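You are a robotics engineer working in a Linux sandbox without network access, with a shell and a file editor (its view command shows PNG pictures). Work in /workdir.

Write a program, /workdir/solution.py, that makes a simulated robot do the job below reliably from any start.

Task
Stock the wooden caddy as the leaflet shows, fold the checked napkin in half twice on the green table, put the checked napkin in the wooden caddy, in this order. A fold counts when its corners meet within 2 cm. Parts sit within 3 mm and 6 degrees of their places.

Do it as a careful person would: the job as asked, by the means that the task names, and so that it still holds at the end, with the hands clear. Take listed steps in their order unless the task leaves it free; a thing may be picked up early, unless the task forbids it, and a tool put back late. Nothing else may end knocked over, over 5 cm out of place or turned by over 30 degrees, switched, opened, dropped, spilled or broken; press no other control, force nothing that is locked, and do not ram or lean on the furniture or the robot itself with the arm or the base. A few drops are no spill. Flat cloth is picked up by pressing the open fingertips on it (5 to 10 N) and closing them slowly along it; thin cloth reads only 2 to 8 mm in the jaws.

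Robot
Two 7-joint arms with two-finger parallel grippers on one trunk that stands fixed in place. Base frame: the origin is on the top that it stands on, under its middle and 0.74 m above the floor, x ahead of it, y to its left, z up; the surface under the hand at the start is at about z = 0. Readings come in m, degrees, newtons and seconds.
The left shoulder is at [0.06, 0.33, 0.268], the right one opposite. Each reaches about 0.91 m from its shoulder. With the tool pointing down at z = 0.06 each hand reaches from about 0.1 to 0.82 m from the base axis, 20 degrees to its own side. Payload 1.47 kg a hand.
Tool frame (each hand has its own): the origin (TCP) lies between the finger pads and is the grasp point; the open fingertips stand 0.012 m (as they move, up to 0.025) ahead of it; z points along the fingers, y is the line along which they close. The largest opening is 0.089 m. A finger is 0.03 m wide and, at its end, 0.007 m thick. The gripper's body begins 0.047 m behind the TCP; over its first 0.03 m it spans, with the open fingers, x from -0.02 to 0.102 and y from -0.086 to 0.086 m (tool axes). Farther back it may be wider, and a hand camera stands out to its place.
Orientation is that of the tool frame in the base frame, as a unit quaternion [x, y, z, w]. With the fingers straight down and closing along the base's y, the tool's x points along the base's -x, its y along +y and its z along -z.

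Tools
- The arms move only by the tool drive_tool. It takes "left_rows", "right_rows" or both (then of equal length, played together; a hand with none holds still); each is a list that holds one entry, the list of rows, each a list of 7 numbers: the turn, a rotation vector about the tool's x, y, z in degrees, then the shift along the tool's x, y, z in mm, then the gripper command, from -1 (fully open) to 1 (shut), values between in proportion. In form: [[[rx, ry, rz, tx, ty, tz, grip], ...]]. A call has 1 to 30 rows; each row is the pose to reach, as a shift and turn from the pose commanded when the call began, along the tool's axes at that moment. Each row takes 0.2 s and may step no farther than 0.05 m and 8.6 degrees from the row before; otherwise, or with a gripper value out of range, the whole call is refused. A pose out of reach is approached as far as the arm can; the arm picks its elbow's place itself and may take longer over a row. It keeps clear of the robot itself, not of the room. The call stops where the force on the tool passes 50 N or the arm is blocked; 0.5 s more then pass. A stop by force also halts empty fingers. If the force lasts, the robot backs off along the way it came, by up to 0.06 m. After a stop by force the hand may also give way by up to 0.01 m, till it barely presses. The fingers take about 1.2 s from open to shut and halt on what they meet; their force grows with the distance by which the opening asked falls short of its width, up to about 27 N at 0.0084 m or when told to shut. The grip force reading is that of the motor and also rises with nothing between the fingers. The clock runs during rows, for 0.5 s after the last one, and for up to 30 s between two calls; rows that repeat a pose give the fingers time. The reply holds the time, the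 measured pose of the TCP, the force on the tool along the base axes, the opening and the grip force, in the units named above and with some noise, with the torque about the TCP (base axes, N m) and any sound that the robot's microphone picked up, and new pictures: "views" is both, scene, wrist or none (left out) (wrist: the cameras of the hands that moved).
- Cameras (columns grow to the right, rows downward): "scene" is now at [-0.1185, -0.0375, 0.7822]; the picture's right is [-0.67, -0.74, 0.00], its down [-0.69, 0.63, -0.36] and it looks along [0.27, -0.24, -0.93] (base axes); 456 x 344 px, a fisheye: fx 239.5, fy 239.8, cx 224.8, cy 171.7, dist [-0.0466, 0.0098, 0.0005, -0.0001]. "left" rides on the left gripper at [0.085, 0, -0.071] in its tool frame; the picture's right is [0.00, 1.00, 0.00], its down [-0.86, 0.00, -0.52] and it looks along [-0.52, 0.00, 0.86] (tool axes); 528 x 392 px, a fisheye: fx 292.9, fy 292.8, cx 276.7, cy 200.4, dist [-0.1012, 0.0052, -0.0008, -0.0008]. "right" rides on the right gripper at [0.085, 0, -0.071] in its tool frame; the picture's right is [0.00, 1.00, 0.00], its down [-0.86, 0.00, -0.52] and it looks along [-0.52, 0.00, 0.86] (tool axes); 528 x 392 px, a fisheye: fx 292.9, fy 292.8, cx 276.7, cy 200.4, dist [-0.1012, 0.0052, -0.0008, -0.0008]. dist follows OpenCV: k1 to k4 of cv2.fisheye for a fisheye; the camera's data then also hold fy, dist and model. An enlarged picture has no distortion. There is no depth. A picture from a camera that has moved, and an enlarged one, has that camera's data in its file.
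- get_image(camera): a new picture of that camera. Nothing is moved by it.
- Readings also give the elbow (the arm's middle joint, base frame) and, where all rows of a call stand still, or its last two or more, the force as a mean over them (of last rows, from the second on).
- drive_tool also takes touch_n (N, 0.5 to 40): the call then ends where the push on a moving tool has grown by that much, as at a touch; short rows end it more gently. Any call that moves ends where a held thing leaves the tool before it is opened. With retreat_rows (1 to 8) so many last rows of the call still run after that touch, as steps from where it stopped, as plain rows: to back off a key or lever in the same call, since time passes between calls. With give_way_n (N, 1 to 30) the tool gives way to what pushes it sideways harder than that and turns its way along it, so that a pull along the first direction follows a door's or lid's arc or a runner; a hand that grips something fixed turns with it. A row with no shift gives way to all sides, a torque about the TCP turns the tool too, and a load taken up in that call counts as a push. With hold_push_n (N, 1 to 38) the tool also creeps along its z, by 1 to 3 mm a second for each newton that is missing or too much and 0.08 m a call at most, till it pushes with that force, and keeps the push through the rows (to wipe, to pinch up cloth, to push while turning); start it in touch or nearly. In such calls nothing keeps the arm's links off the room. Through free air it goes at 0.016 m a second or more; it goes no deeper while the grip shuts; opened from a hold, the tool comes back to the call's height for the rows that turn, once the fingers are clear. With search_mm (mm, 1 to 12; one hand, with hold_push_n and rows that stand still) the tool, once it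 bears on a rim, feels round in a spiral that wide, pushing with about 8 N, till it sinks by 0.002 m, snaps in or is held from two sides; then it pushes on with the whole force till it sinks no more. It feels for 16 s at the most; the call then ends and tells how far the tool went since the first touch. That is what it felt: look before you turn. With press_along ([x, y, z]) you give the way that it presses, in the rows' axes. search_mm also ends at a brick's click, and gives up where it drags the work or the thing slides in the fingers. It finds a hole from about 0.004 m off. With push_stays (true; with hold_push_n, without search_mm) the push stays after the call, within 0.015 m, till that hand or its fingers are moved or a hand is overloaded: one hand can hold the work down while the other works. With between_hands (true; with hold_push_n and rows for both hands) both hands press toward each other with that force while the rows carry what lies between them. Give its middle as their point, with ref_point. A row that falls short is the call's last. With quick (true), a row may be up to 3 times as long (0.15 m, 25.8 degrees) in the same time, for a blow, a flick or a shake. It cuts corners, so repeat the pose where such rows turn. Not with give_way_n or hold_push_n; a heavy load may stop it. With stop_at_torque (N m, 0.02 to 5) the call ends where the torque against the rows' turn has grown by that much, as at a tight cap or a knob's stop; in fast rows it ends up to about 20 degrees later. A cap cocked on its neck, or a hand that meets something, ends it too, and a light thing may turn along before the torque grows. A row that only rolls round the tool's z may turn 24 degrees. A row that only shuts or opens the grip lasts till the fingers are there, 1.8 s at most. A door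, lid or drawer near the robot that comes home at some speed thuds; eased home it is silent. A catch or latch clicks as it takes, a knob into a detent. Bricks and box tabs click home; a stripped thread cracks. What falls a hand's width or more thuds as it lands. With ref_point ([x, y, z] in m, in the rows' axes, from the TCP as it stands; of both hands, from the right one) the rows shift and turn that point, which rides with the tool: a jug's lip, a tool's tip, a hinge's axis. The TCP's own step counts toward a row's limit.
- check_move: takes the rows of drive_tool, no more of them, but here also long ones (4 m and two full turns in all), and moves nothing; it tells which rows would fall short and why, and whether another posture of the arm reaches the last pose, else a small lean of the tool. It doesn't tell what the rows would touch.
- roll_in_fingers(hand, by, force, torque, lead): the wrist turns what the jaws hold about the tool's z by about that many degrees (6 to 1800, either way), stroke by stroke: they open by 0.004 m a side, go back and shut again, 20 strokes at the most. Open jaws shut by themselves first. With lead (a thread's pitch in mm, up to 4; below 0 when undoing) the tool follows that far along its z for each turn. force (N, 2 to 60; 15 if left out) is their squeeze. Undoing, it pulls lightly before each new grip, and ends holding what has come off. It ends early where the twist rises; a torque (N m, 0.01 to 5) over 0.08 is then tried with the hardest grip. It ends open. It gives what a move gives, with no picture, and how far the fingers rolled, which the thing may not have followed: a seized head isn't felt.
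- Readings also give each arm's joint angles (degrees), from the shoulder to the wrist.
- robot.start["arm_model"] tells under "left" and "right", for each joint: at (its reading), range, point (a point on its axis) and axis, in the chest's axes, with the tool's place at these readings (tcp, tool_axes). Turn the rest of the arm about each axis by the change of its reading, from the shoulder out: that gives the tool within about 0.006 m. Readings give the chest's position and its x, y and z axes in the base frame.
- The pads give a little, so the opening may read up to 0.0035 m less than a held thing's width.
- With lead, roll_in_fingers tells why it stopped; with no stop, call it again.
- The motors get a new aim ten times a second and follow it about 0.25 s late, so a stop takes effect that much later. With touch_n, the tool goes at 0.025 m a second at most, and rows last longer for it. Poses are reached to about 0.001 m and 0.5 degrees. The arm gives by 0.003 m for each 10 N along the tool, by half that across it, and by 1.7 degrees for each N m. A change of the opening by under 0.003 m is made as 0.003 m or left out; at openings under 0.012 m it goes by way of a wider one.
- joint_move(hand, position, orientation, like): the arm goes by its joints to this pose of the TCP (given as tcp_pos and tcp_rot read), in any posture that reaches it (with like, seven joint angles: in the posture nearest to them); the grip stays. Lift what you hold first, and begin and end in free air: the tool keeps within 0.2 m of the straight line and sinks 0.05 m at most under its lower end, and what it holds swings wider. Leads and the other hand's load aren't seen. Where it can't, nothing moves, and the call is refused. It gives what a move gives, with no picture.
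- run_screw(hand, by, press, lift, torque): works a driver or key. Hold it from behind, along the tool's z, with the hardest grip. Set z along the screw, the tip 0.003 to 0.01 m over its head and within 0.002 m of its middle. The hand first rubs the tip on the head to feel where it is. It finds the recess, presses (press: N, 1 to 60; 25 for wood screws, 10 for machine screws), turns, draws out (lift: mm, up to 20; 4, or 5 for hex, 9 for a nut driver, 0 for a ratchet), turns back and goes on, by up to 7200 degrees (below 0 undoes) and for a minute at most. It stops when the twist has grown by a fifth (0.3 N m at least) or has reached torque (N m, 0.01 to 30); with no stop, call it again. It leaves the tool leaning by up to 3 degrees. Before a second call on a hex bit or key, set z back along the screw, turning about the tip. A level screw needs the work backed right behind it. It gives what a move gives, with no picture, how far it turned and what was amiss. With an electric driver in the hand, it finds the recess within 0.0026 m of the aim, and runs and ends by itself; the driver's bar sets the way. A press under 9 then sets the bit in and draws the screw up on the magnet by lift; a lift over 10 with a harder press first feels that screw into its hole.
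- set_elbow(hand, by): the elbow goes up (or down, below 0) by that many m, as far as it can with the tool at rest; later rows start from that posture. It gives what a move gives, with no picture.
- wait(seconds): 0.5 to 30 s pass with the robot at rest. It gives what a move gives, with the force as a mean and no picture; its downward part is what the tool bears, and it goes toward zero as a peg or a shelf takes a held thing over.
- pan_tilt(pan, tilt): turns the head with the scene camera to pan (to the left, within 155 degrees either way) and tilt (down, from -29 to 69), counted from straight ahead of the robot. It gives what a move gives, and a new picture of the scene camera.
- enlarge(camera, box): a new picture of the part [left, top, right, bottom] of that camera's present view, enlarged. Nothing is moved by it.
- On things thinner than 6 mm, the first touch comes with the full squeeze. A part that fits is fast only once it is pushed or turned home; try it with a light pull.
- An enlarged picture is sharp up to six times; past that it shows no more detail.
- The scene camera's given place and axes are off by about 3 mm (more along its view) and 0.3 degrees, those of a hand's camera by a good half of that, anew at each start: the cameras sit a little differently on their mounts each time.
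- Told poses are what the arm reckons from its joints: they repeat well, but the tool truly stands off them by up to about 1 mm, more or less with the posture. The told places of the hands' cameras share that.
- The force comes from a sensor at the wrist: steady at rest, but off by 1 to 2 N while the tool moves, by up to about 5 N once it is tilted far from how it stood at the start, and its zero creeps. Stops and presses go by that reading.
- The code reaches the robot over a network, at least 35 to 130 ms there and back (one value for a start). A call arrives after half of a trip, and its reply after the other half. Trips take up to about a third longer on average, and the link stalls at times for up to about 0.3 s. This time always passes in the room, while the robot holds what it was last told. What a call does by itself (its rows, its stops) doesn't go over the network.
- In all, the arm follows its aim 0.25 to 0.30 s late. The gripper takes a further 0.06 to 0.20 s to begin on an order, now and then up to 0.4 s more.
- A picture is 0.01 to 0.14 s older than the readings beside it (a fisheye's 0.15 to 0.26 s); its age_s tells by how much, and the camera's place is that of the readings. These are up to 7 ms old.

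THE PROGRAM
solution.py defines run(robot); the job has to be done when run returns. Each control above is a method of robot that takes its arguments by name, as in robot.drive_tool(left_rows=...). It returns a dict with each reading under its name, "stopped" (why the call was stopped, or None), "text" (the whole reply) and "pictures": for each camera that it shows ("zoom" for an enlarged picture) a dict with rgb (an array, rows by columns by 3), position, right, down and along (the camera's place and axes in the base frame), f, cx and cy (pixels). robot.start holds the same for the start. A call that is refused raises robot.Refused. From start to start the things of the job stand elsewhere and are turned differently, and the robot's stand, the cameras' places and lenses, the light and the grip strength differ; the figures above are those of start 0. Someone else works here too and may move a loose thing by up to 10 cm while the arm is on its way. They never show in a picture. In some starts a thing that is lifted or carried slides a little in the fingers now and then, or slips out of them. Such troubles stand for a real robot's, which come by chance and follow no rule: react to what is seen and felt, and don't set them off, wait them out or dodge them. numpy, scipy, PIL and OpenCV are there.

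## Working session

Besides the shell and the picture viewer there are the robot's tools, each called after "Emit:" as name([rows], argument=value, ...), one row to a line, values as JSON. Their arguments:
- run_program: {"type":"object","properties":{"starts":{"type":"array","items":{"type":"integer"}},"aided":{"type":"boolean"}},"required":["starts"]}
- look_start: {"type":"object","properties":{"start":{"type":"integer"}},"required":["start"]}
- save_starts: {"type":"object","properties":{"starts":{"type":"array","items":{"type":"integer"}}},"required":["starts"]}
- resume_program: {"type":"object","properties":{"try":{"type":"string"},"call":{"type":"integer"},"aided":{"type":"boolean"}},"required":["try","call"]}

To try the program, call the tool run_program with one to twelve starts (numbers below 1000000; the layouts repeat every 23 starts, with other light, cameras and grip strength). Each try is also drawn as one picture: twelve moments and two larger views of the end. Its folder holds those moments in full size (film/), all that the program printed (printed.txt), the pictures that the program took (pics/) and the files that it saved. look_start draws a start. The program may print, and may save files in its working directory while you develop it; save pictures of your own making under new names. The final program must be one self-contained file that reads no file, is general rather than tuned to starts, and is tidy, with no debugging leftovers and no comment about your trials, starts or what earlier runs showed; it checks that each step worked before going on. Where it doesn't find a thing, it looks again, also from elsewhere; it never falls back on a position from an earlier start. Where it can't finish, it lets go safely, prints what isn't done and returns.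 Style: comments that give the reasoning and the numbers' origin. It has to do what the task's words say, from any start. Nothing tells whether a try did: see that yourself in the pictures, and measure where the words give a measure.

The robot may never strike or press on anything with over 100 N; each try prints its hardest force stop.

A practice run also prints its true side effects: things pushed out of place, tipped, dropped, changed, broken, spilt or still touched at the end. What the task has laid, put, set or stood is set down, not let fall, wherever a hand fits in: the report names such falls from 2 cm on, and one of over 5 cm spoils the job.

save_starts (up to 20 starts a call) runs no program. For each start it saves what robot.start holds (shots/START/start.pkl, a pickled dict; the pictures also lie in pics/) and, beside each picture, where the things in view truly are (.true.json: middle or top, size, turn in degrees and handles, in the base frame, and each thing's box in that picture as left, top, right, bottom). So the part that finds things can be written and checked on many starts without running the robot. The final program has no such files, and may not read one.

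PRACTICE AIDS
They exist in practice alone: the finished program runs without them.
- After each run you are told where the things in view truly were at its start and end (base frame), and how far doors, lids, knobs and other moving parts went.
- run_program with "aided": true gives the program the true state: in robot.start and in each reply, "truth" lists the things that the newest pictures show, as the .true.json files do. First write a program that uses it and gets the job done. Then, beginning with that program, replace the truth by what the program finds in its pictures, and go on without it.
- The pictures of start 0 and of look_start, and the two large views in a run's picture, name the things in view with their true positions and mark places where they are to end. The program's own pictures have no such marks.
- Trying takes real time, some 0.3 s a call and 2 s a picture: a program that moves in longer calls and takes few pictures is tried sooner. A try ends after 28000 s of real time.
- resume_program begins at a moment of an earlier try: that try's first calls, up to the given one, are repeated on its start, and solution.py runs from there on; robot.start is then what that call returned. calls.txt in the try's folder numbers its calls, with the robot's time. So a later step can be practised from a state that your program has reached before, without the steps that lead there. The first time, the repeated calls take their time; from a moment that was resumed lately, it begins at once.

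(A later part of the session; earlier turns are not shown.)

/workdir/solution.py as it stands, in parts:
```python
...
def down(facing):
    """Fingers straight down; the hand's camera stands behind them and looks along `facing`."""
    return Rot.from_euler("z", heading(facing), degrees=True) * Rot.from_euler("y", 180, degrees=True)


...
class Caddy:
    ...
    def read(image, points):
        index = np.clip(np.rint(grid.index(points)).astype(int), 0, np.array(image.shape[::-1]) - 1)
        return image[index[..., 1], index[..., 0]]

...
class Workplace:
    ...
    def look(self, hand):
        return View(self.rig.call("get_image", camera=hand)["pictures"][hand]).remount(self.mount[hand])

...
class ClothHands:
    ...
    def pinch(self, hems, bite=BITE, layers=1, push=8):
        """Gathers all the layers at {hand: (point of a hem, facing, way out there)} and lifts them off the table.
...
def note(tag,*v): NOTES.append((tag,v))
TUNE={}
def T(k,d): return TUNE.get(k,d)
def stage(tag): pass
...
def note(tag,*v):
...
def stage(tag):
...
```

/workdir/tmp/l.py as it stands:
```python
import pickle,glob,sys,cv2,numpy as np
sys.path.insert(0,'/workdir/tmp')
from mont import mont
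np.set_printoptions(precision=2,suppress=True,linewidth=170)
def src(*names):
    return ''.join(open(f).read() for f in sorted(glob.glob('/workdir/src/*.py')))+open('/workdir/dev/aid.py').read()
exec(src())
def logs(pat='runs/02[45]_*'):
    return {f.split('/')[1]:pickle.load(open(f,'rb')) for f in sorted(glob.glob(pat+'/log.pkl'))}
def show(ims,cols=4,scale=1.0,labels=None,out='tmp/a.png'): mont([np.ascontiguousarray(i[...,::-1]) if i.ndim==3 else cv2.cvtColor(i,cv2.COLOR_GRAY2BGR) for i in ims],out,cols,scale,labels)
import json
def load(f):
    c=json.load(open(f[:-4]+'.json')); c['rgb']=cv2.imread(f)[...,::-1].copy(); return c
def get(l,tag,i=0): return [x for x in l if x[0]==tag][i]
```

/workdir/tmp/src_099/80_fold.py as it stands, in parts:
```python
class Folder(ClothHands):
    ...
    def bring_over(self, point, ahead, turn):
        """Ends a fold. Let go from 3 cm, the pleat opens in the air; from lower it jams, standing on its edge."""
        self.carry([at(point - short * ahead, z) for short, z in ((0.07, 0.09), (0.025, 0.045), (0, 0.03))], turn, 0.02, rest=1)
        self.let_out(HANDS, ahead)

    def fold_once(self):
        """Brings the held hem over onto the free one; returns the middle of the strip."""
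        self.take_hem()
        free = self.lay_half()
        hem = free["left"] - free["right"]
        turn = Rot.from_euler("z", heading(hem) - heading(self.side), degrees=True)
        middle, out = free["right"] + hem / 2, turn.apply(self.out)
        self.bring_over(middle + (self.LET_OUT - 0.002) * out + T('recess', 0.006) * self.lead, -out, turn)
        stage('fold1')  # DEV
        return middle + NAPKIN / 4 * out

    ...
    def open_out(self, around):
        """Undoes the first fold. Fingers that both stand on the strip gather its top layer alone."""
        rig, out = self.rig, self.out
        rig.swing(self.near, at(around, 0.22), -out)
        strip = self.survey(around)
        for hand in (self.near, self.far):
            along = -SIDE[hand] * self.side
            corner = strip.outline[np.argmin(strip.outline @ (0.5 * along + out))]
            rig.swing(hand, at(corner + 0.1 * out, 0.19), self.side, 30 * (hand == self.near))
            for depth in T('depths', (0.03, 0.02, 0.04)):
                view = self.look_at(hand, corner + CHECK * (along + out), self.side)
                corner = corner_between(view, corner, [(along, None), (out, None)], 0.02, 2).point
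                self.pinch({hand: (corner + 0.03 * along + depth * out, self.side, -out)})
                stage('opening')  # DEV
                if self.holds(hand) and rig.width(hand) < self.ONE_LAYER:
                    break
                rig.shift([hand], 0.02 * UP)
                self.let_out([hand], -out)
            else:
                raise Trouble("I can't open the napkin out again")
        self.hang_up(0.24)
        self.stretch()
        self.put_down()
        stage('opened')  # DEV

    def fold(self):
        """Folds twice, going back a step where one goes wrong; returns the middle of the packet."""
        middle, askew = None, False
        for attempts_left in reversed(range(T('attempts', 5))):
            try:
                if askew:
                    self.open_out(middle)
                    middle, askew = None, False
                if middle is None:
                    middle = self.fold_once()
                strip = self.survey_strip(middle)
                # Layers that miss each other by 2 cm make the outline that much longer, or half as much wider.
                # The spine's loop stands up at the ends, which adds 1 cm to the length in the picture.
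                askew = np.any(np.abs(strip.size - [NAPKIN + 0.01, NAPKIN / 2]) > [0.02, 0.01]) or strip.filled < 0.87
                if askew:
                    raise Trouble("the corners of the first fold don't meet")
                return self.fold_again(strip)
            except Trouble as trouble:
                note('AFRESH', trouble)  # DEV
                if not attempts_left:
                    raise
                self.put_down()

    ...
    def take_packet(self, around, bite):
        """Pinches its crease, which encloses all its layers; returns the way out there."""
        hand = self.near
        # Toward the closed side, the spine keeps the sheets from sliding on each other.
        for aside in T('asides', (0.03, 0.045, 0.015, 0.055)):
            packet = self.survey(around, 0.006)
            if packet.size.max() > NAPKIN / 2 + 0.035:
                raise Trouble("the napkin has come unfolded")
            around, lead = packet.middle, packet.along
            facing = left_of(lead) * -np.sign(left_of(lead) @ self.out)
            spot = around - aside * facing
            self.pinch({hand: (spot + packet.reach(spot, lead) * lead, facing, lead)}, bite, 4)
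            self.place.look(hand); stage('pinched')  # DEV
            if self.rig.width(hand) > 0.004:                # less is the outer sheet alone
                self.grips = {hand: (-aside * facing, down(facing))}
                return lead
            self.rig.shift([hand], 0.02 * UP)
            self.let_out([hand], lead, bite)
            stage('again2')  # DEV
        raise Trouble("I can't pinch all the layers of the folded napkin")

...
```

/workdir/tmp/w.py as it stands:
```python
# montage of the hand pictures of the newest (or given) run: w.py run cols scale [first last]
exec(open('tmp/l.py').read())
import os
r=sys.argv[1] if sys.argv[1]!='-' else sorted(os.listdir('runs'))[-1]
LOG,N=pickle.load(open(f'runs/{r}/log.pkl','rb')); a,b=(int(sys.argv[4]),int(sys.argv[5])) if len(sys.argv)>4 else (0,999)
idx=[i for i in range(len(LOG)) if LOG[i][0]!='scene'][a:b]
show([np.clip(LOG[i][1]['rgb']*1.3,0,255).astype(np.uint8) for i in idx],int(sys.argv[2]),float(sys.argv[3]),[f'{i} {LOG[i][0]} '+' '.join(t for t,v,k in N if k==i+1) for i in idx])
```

View /workdir/tmp/a.png

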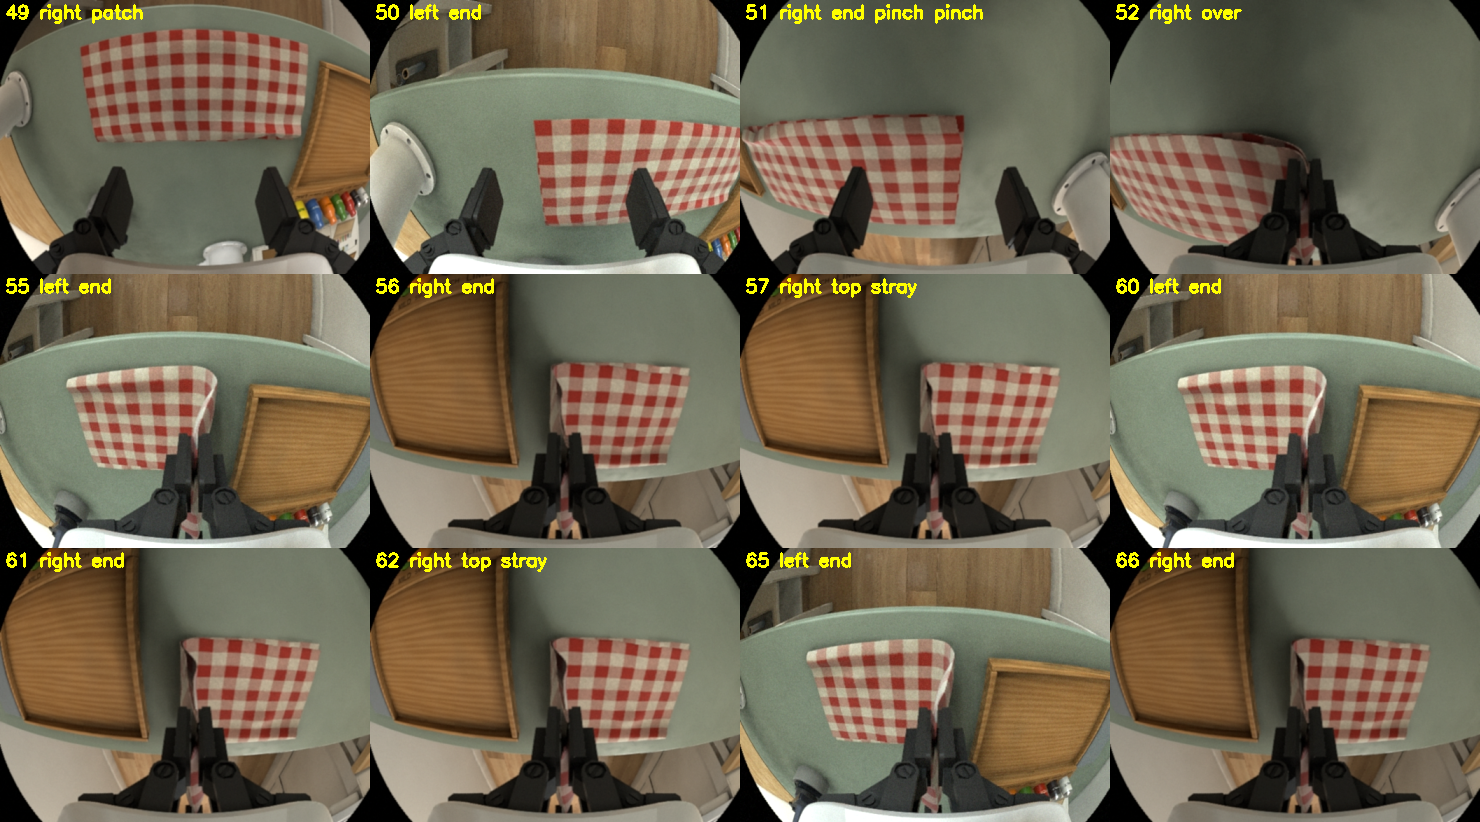

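```bash
cd /workdir && ls runs/099_start114 runs/099_start114/film; grep -l "passed its limit" runs/*/printed.txt; python3 - <<'E'
import pickle
s=pickle.load(open('shots/0/start.pkl','rb'))
print([j['range'] for j in s['arm_model']['left']['joints']] if 'joints' in s['arm_model']['left'] else s['arm_model']['left'])
E
```

```text
runs/099_start114:
calls.txt
film
film.png
log.pkl
pics
printed.txt
solution.py
text.pkl

runs/099_start114/film:
00_0s.png
01_31s.png
02_55s.png
03_92s.png
04_134s.png
05_181s.png
06_238s.png
07_270s.png
08_347s.png
09_382s.png
10_409s.png
11_422s.png
runs/013_start0/printed.txt
runs/029_start44/printed.txt
runs/038_start47/printed.txt
runs/041_start44/printed.txt
runs/051_start44/printed.txt
runs/059_start57/printed.txt
runs/072_start78/printed.txt
runs/099_start114/printed.txt
{'at': [30.16, 10.52, 11.82, 92.89, -2.17, 76.85, -137.72], 'range': [[-175.0, 175.0], [-116.0, 118.0], [-175.0, 175.0], [-3.0, 181.0], [-175.0, 175.0], [-95.0, 178.0], [-175.0, 175.0]], 'point': [[0.06, 0.33, 0.0], [0.06, 0.33, 0.0], [0.1062, 0.3031, 0.2881], [0.1445, 0.2685, 0.2787], [0.4063, 0.0344, 0.2761], [0.4063, 0.0344, 0.2761], [0.4625, -0.0167, 0.179]], 'axis': [[0.0, 0.0, -1.0], [0.5023, 0.8647, 0.0], [-0.1578, 0.0917, -0.9832], [0.6659, 0.7451, -0.0374], [-0.7203, 0.6551, 0.2279], [0.6728, 0.7399, -0.0005], [0.0007, 0.0001, 1.0]], 'slides': [False, False, False, False, False, False, False], 'tcp': [0.4624, -0.0168, 0.0292], 'tool_axes': [[-1.0, 0.0, 0.0007], [0.0, 1.0, -0.0001], [-0.0007, -0.0001, -1.0]]}
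```

```bash
cd /workdir && python3 tmp/w.py 099_start114 3 0.9 33 41 && python3 -c "
import cv2,numpy as np
a=cv2.imread('tmp/a.png'); b=cv2.imread('runs/099_start114/film/07_270s.png'); print(a.shape,b.shape)
b=cv2.resize(b,None,fx=1.0,fy=1.0); cv2.imwrite('tmp/b.png',b)"; for r in 059_start57 072_start78 051_start44; do grep -o ".\{100\}passed its limit.\{30\}" runs/$r/printed.txt; done
```

```text
(1059, 1425, 3) (400, 640, 3)
@133 24,-140 -28,-52 | short@135 TOUCH@136 STOP stopped in row 5 (left hand): the force on the tool passed its limit a TROUBLE stopped in row 5 (l
0.93) el( 0.12 10,4) er(0:-0,-1 0.12 2,-2) STOP stopped in row 6 (left hand): the force on the tool passed its limit a lw3.6[19,7:1.1] rw0.0[-7,-8
2.5] P 1,-26 29,-28 32,-26 M41 | TOUCH@34 STOP stopped in row 3 (right hand): the force on the tool passed its limit  clasp W0.0 C -1,-26 21,-32 3
@42 L 19,-22 26,-40 55,-23 M60 | TOUCH@44 STOP stopped in row 2 (right hand): the force on the tool passed its limit  R 19,-22 28,-40 56,-23 M61 |
5.0] P 20,-19 8,-21 54,-18 M57 | TOUCH@61 STOP stopped in row 3 (right hand): the force on the tool passed its limit  clasp W0.0 C 20,-19 7,-20 54
 | TOUCH@67 H -1,-32 -40,-54 47,-27 M105 | STOP stopped in row 5 (left hand): the force on the tool passed its limit a L -1,-33 -5,-54 47,-29 M79 
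[31,17,-2:0.6] P 3,-32 4,-66 51,-30 M70 | STOP stopped in row 3 (right hand): the force on the tool passed its limit  clasp W1.0 C 4,-33 6,-63 52,
ed its limit  H 1,-32 -6,-53 56,-26 M76 | STOP stopped in row 18 (left hand): the force on the tool passed its limit  L 15,-42 4,-50 71,-32 M85 | 
```

View /workdir/tmp/a.png

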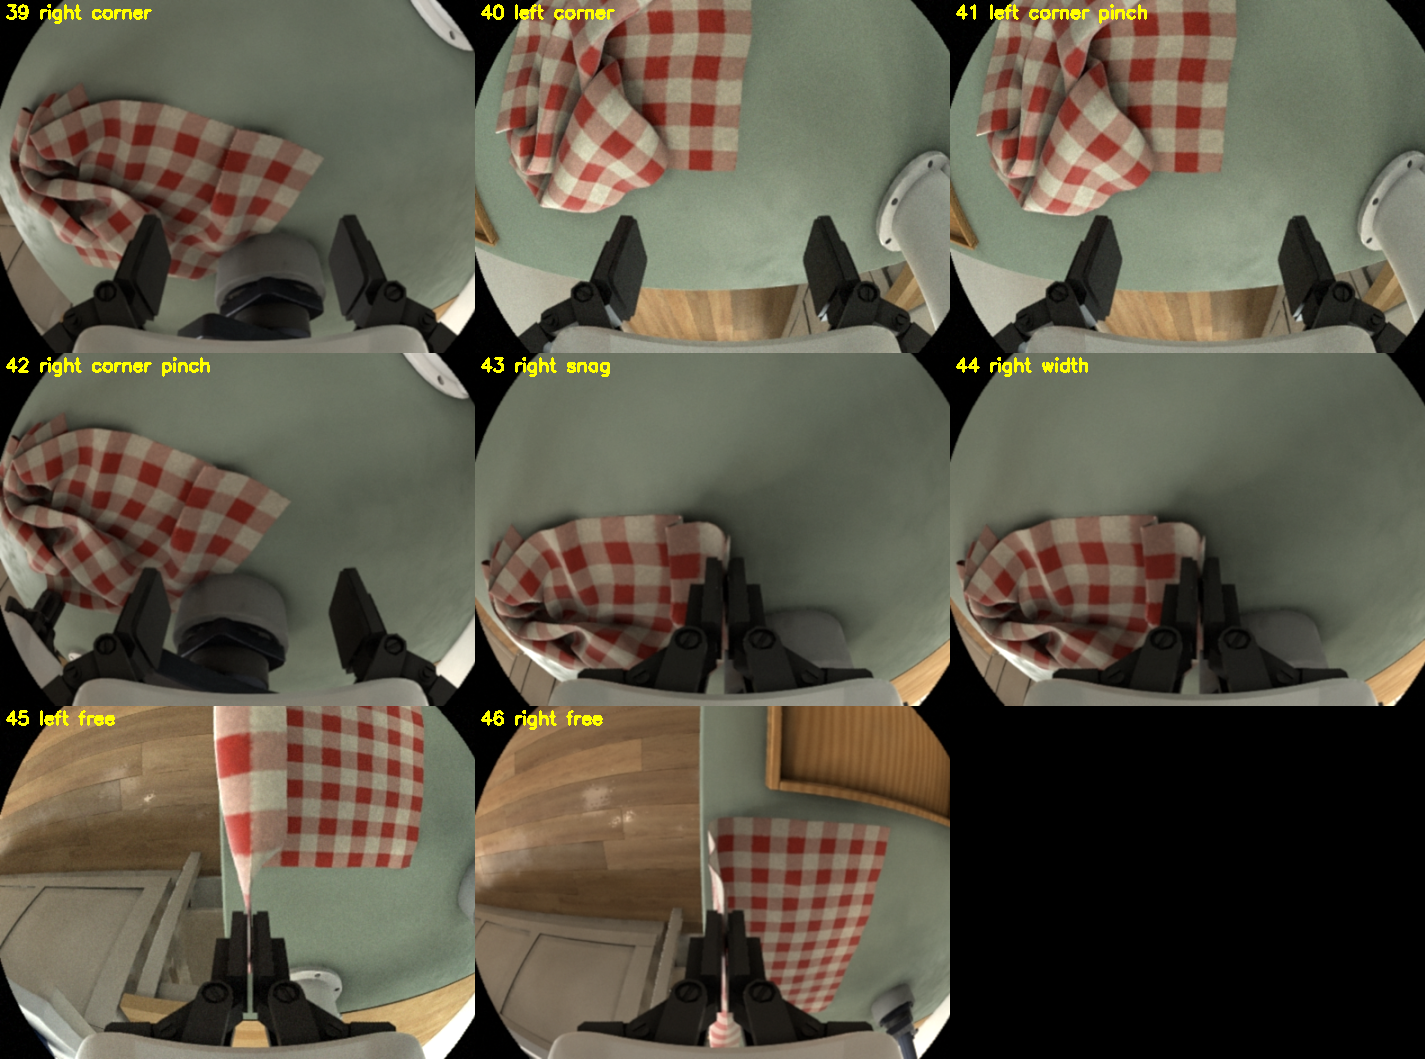

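View /workdir/tmp/b.png

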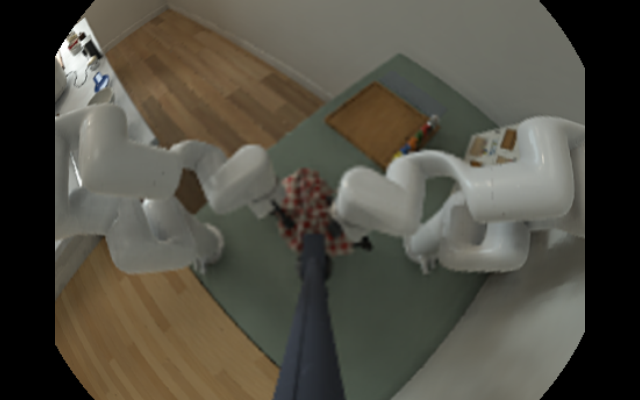

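```bash
cd /workdir && for r in runs/099_*; do echo $r $(tail -n 3 $r/printed.txt | sed 's/W([0-9,]*)//g; s/elb.*//' | tr '\n' ' '); done; cat tmp/n.py; python3 tmp/n.py "099_start1[01][04]" pinched,tray 4 0.7
```

```text
runs/099_start104 fold2@352 -6,-9 -4,-8 -5,-9 M11 | tray [-0.1, -1.4, 0.0] -0.2 P(173,178 0.91) rw5.9[12:2.5] pinched@365 -6,-11 -4,-3 -2,-8 M13 | tray@370 -1,-9 -4,-4 -2,-6 M9 | tray [0.6, 0.6, 0.0] 0.1 room [8.5, 14.3, 6.0] [36. 1.] [0.167 0.172]
runs/099_start105 fold2@247 -7,-10 -1,-8 -1,-8 M12 | tray [0.0, -1.5, 0.0] -0.0 P(171,176 0.89) rw4.9[7:2.5] pinched@260 -8,-9 -1,-6 -2,-8 M12 | tray@265 1,-6 -4,-6 -3,-7 M8 | tray [-0.0, -0.1, 0.0] 0.0 room [5.6, 6.9, 6.0] [47. 22.] [0.165 0.169]
runs/099_start106 fold2@248 -2,-8 -6,-12 -4,-8 M14 | tray [-1.4, -3.0, 0.0] -0.2 P(170,174 0.91) rw4.4[15,15,-1:1.6] pinched@263 -3,-7 -6,-11 -5,-8 M12 | tray@268 -1,-6 -6,-11 -4,-8 M13 | tray [0.0, -0.1, 0.0] -0.0 room [6.4, 4.3, 6.0] [48. 23.] [0.165 0.173]
runs/099_start107 fold2@251 -5,-9 -1,-7 -2,-8 M10 | tray [0.0, -0.1, 0.0] -0.1 P(170,177 0.90) rw4.5[3:2.5] pinched@264 -6,-8 -2,-6 -3,-7 M10 | tray@269 0,-6 -4,-6 -3,-6 M7 | tray [1.4, -0.7, 0.0] 0.6 room [-3.2, 7.8, 6.0] [50. 18.] [0.165 0.172]
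runs/099_start108 fold2@262 -6,-8 -4,-10 -4,-7 M11 | tray [0.7, -4.4, 0.0] 0.2 P(169,174 0.91) rw6.0[10:2.5] pinched@275 -6,-8 -3,-7 -4,-6 M10 | tray@280 1,-8 -3,-7 -4,-6 M8 | tray [0.7, -0.1, 0.0] 0.0 room [-8.3, 4.3, 6.0] [44. 24.] [0.165 0.169]
runs/099_start109 fold2@314 -9,-13 4,-1 3,-4 M18 | tray [0.7, -1.5, 0.0] 0.1 P(171,178 0.92) rw4.9[2:2.5] pinched@327 -8,-13 3,3 2,-2 M19 | tray@332 4,-8 -4,2 -3,-3 M13 | tray [-0.7, -0.1, 0.0] 0.0 room [8.8, -0.0, 6.0] [46. 24.] [0.166 0.17 ]
runs/099_start110 fold2@260 -4,-8 -3,-6 -3,-6 M9 | tray [0.7, -1.5, 0.0] 0.4 P(171,175 0.91) rw10.1[7:2.5] pinched@273 -4,-8 -3,-6 -3,-6 M9 | tray@278 0,-7 -3,-7 -4,-6 M8 | tray [0.7, -0.1, 0.0] -0.0 room [11.5, 16.5, 6.0] [29. -1.] [0.166 0.174]
runs/099_start111 fold2@259 -4,-8 -7,-11 -4,-7 M13 | tray [1.4, -1.5, 0.0] 0.5 P(172,175 0.90) rw4.8[7:2.5] pinched@272 -4,-7 -6,-9 -4,-6 M11 | tray@277 -1,-6 -4,-8 -3,-6 M9 | tray [0.0, -0.1, 0.0] 0.0 room [6.4, 4.8, 6.0] [46. 21.] [0.165 0.172]
runs/099_start112 fold2@286 -8,-11 -6,-3 -3,-4 M13 | tray [0.7, -1.5, 0.0] 0.1 P(171,178 0.89) rw6.1[18,5:2.0] pinched@300 -8,-11 -6,-1 -3,-4 M13 | tray@305 -1,-8 -5,-2 -4,-4 M8 | tray [-0.7, -0.1, 0.0] 0.0 room [6.0, 8.2, 6.0] [44. 21.] [0.165 0.169]
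runs/099_start113 fold2@259 -6,-10 -1,-11 -2,-6 M11 | tray [2.6, -0.6, 0.0] 0.4 P(169,176 0.91) rw4.7[-0:2.5] pinched@272 -6,-9 -1,-7 -1,-6 M11 | tray@277 -1,-6 -2,-8 -2,-5 M8 | tray [-0.2, -0.6, 0.0] 0.0 room [6.9, 6.0, 6.0] [46. 22.] [0.165 0.171]
runs/099_start114 fold2@245 -4,-7 -5,-6 -3,-1 M9 | tray [0.0, -1.5, 0.0] 0.2 P(170,173 0.91) rw5.2[6:2.5] pinched@258 -4,-7 -4,-5 -2,-1 M8 | tray@263 1,-5 -5,-4 -4,-1 M6 | tray [0.7, -0.1, 0.0] 0.0 room [-8.8, 5.1, 6.0] [40. 19.] [0.166 0.17 ]
runs/099_start115 fold2@249 -4,-7 -1,-6 1,-4 M8 | tray [1.4, -1.5, 0.0] 0.3 P(171,175 0.93) rw4.8[-0:2.5] pinched@262 -5,-6 -1,-2 -1,-2 M8 | tray@267 -1,-5 -3,-1 -3,-1 M5 | tray [0.0, -0.1, 0.0] 0.0 room [4.5, 5.3, 6.0] [47. 23.] [0.164 0.17 ]
# n.py runs(comma, glob) tags(comma) cols scale [crop]: hand pictures tied to notes with these tags
exec(open('tmp/l.py').read())
ims=[];lab=[]
for pat in sys.argv[1].split(','):
  for d in sorted(glob.glob(f'runs/{pat}*')):
    LOG,N=pickle.load(open(d+'/log.pkl','rb'))
    seen=set()
    for t,v,k in N:
        if t in sys.argv[2].split(','):
            i=k-1
            while i>=0 and (LOG[i][0]=='scene' or (isinstance(v,list) and len(v) and isinstance(v[0],str) and v[0] in('left','right') and LOG[i][0]!=v[0])): i-=1
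            if i in seen: continue
            seen.add(i); im=np.clip(LOG[i][1]['rgb']*1.3,0,255).astype(np.uint8)
            if len(sys.argv)>5: x0,y0,x1,y1=map(int,sys.argv[5].split(',')); im=im[y0:y1,x0:x1]
            ims.append(im); lab.append(f'{d[-2:]} {i} {LOG[i][0][0]} {t}')
show(ims,int(sys.argv[3]),float(sys.argv[4]),lab)
```

```bash
cd /workdir && python3 tmp/n.py "099_start104,099_start110,099_start111" pinched,room 3 0.9
```

```text
(no output)
```

View /workdir/tmp/a.png

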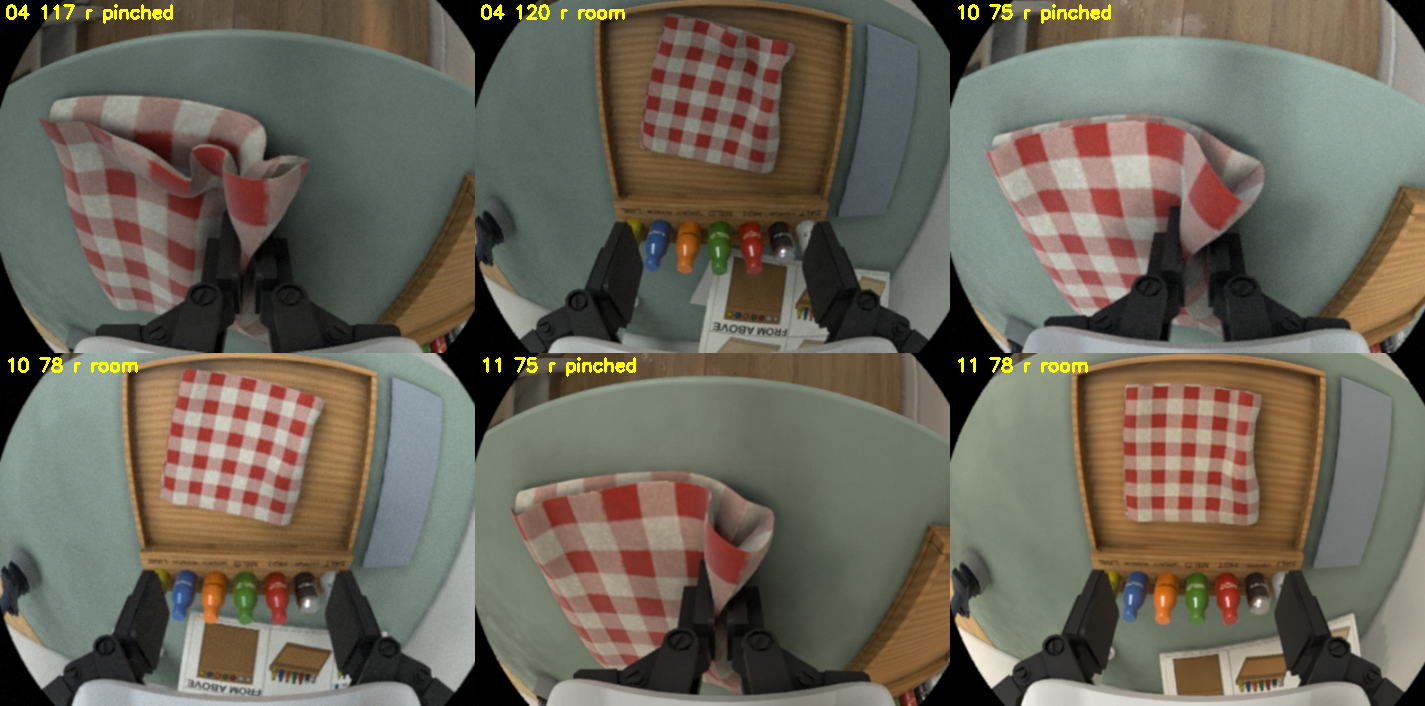

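```bash
cd /workdir && python3 - <<'E'
import re
p='src/80_fold.py'; s=open(p).read()
s=s.replace("""        self.bring_over(middle + (self.LET_OUT - 0.002) * out + T('recess', 0.006) * self.lead, -out, turn)
""","""        # Set back by 6 mm at the end to be pinched next, the top layer leaves the lower one to the outer fingers.
        self.bring_over(middle + (self.LET_OUT - 0.002) * out + 0.006 * self.lead, -out, turn)
""")
s=s.replace("T('depths', (0.03, 0.02, 0.04))","(0.03, 0.02, 0.04)").replace("T('attempts', 5)","5").replace("T('asides', (0.03, 0.045, 0.015, 0.055))","(0.03, 0.045, 0.015, 0.055)")
s=s.replace("""                self.grips = {hand: (-aside * facing, down(facing))}
""","""                # Trailed, it swings a third of the way into line behind the pinch.
                self.grips = {hand: (-2 / 3 * aside * facing, down(facing))}
""")
s=s.replace("""            self.place.look(hand); stage('pinched')  # DEV""","""            self.place.look(hand); stage('pinched')  # DEV""")
open(p,'w').write(s)
open('src/00_head.py','w').write('''"""Stocks the caddy, folds the napkin in half twice and lays it in the caddy's tray.

Everything is found in pictures, by laying its known shape on them: the caddy by its row of holes,
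each bottle by its outline and colour, the napkin's corners by their pattern of checks.

The napkin starts in a heap. Two hands take the ends of one hem and let it hang flat. A fold is made by
trailing the lower half onto the table, measuring its corners, and bringing the held ones onto them.

Lengths are in metres, angles in degrees, forces in newtons; points are in the base frame.
"""
''')
E
cat > build.sh <<'E'
#!/bin/bash
cd /workdir; cat src/*.py | grep -v '# DEV$' > solution.py; python3 -c "import solution"; grep -n "note(\|stage(\|TUNE\|T('" solution.py; awk 'length>125{print "long",NR,length}' solution.py; wc solution.py
E
chmod +x build.sh; ./build.sh; python3 -m pyflakes solution.py 2>&1 | head; python3 - <<'E'
import ast,re
s=open('/workdir/solution.py').read(); t=ast.parse(s)
for n in ast.walk(t):
    names=[]
    if isinstance(n,(ast.FunctionDef,ast.ClassDef)): names=[n.name]
    elif isinstance(n,ast.Assign): names=[x.id if isinstance(x,ast.Name) else x.attr for g in n.targets for x in ast.walk(g) if isinstance(x,(ast.Name,ast.Attribute))]
    for k in names:
        if len(re.findall(r'\b'+k+r'\b',s))<2: print('unused',k)
E
```

```text
long 1099 132
long 1195 128
long 1253 129
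long 1258 127
long 1265 129
 1430  9141 75721 solution.py
python3.13: No module named pyflakes
```

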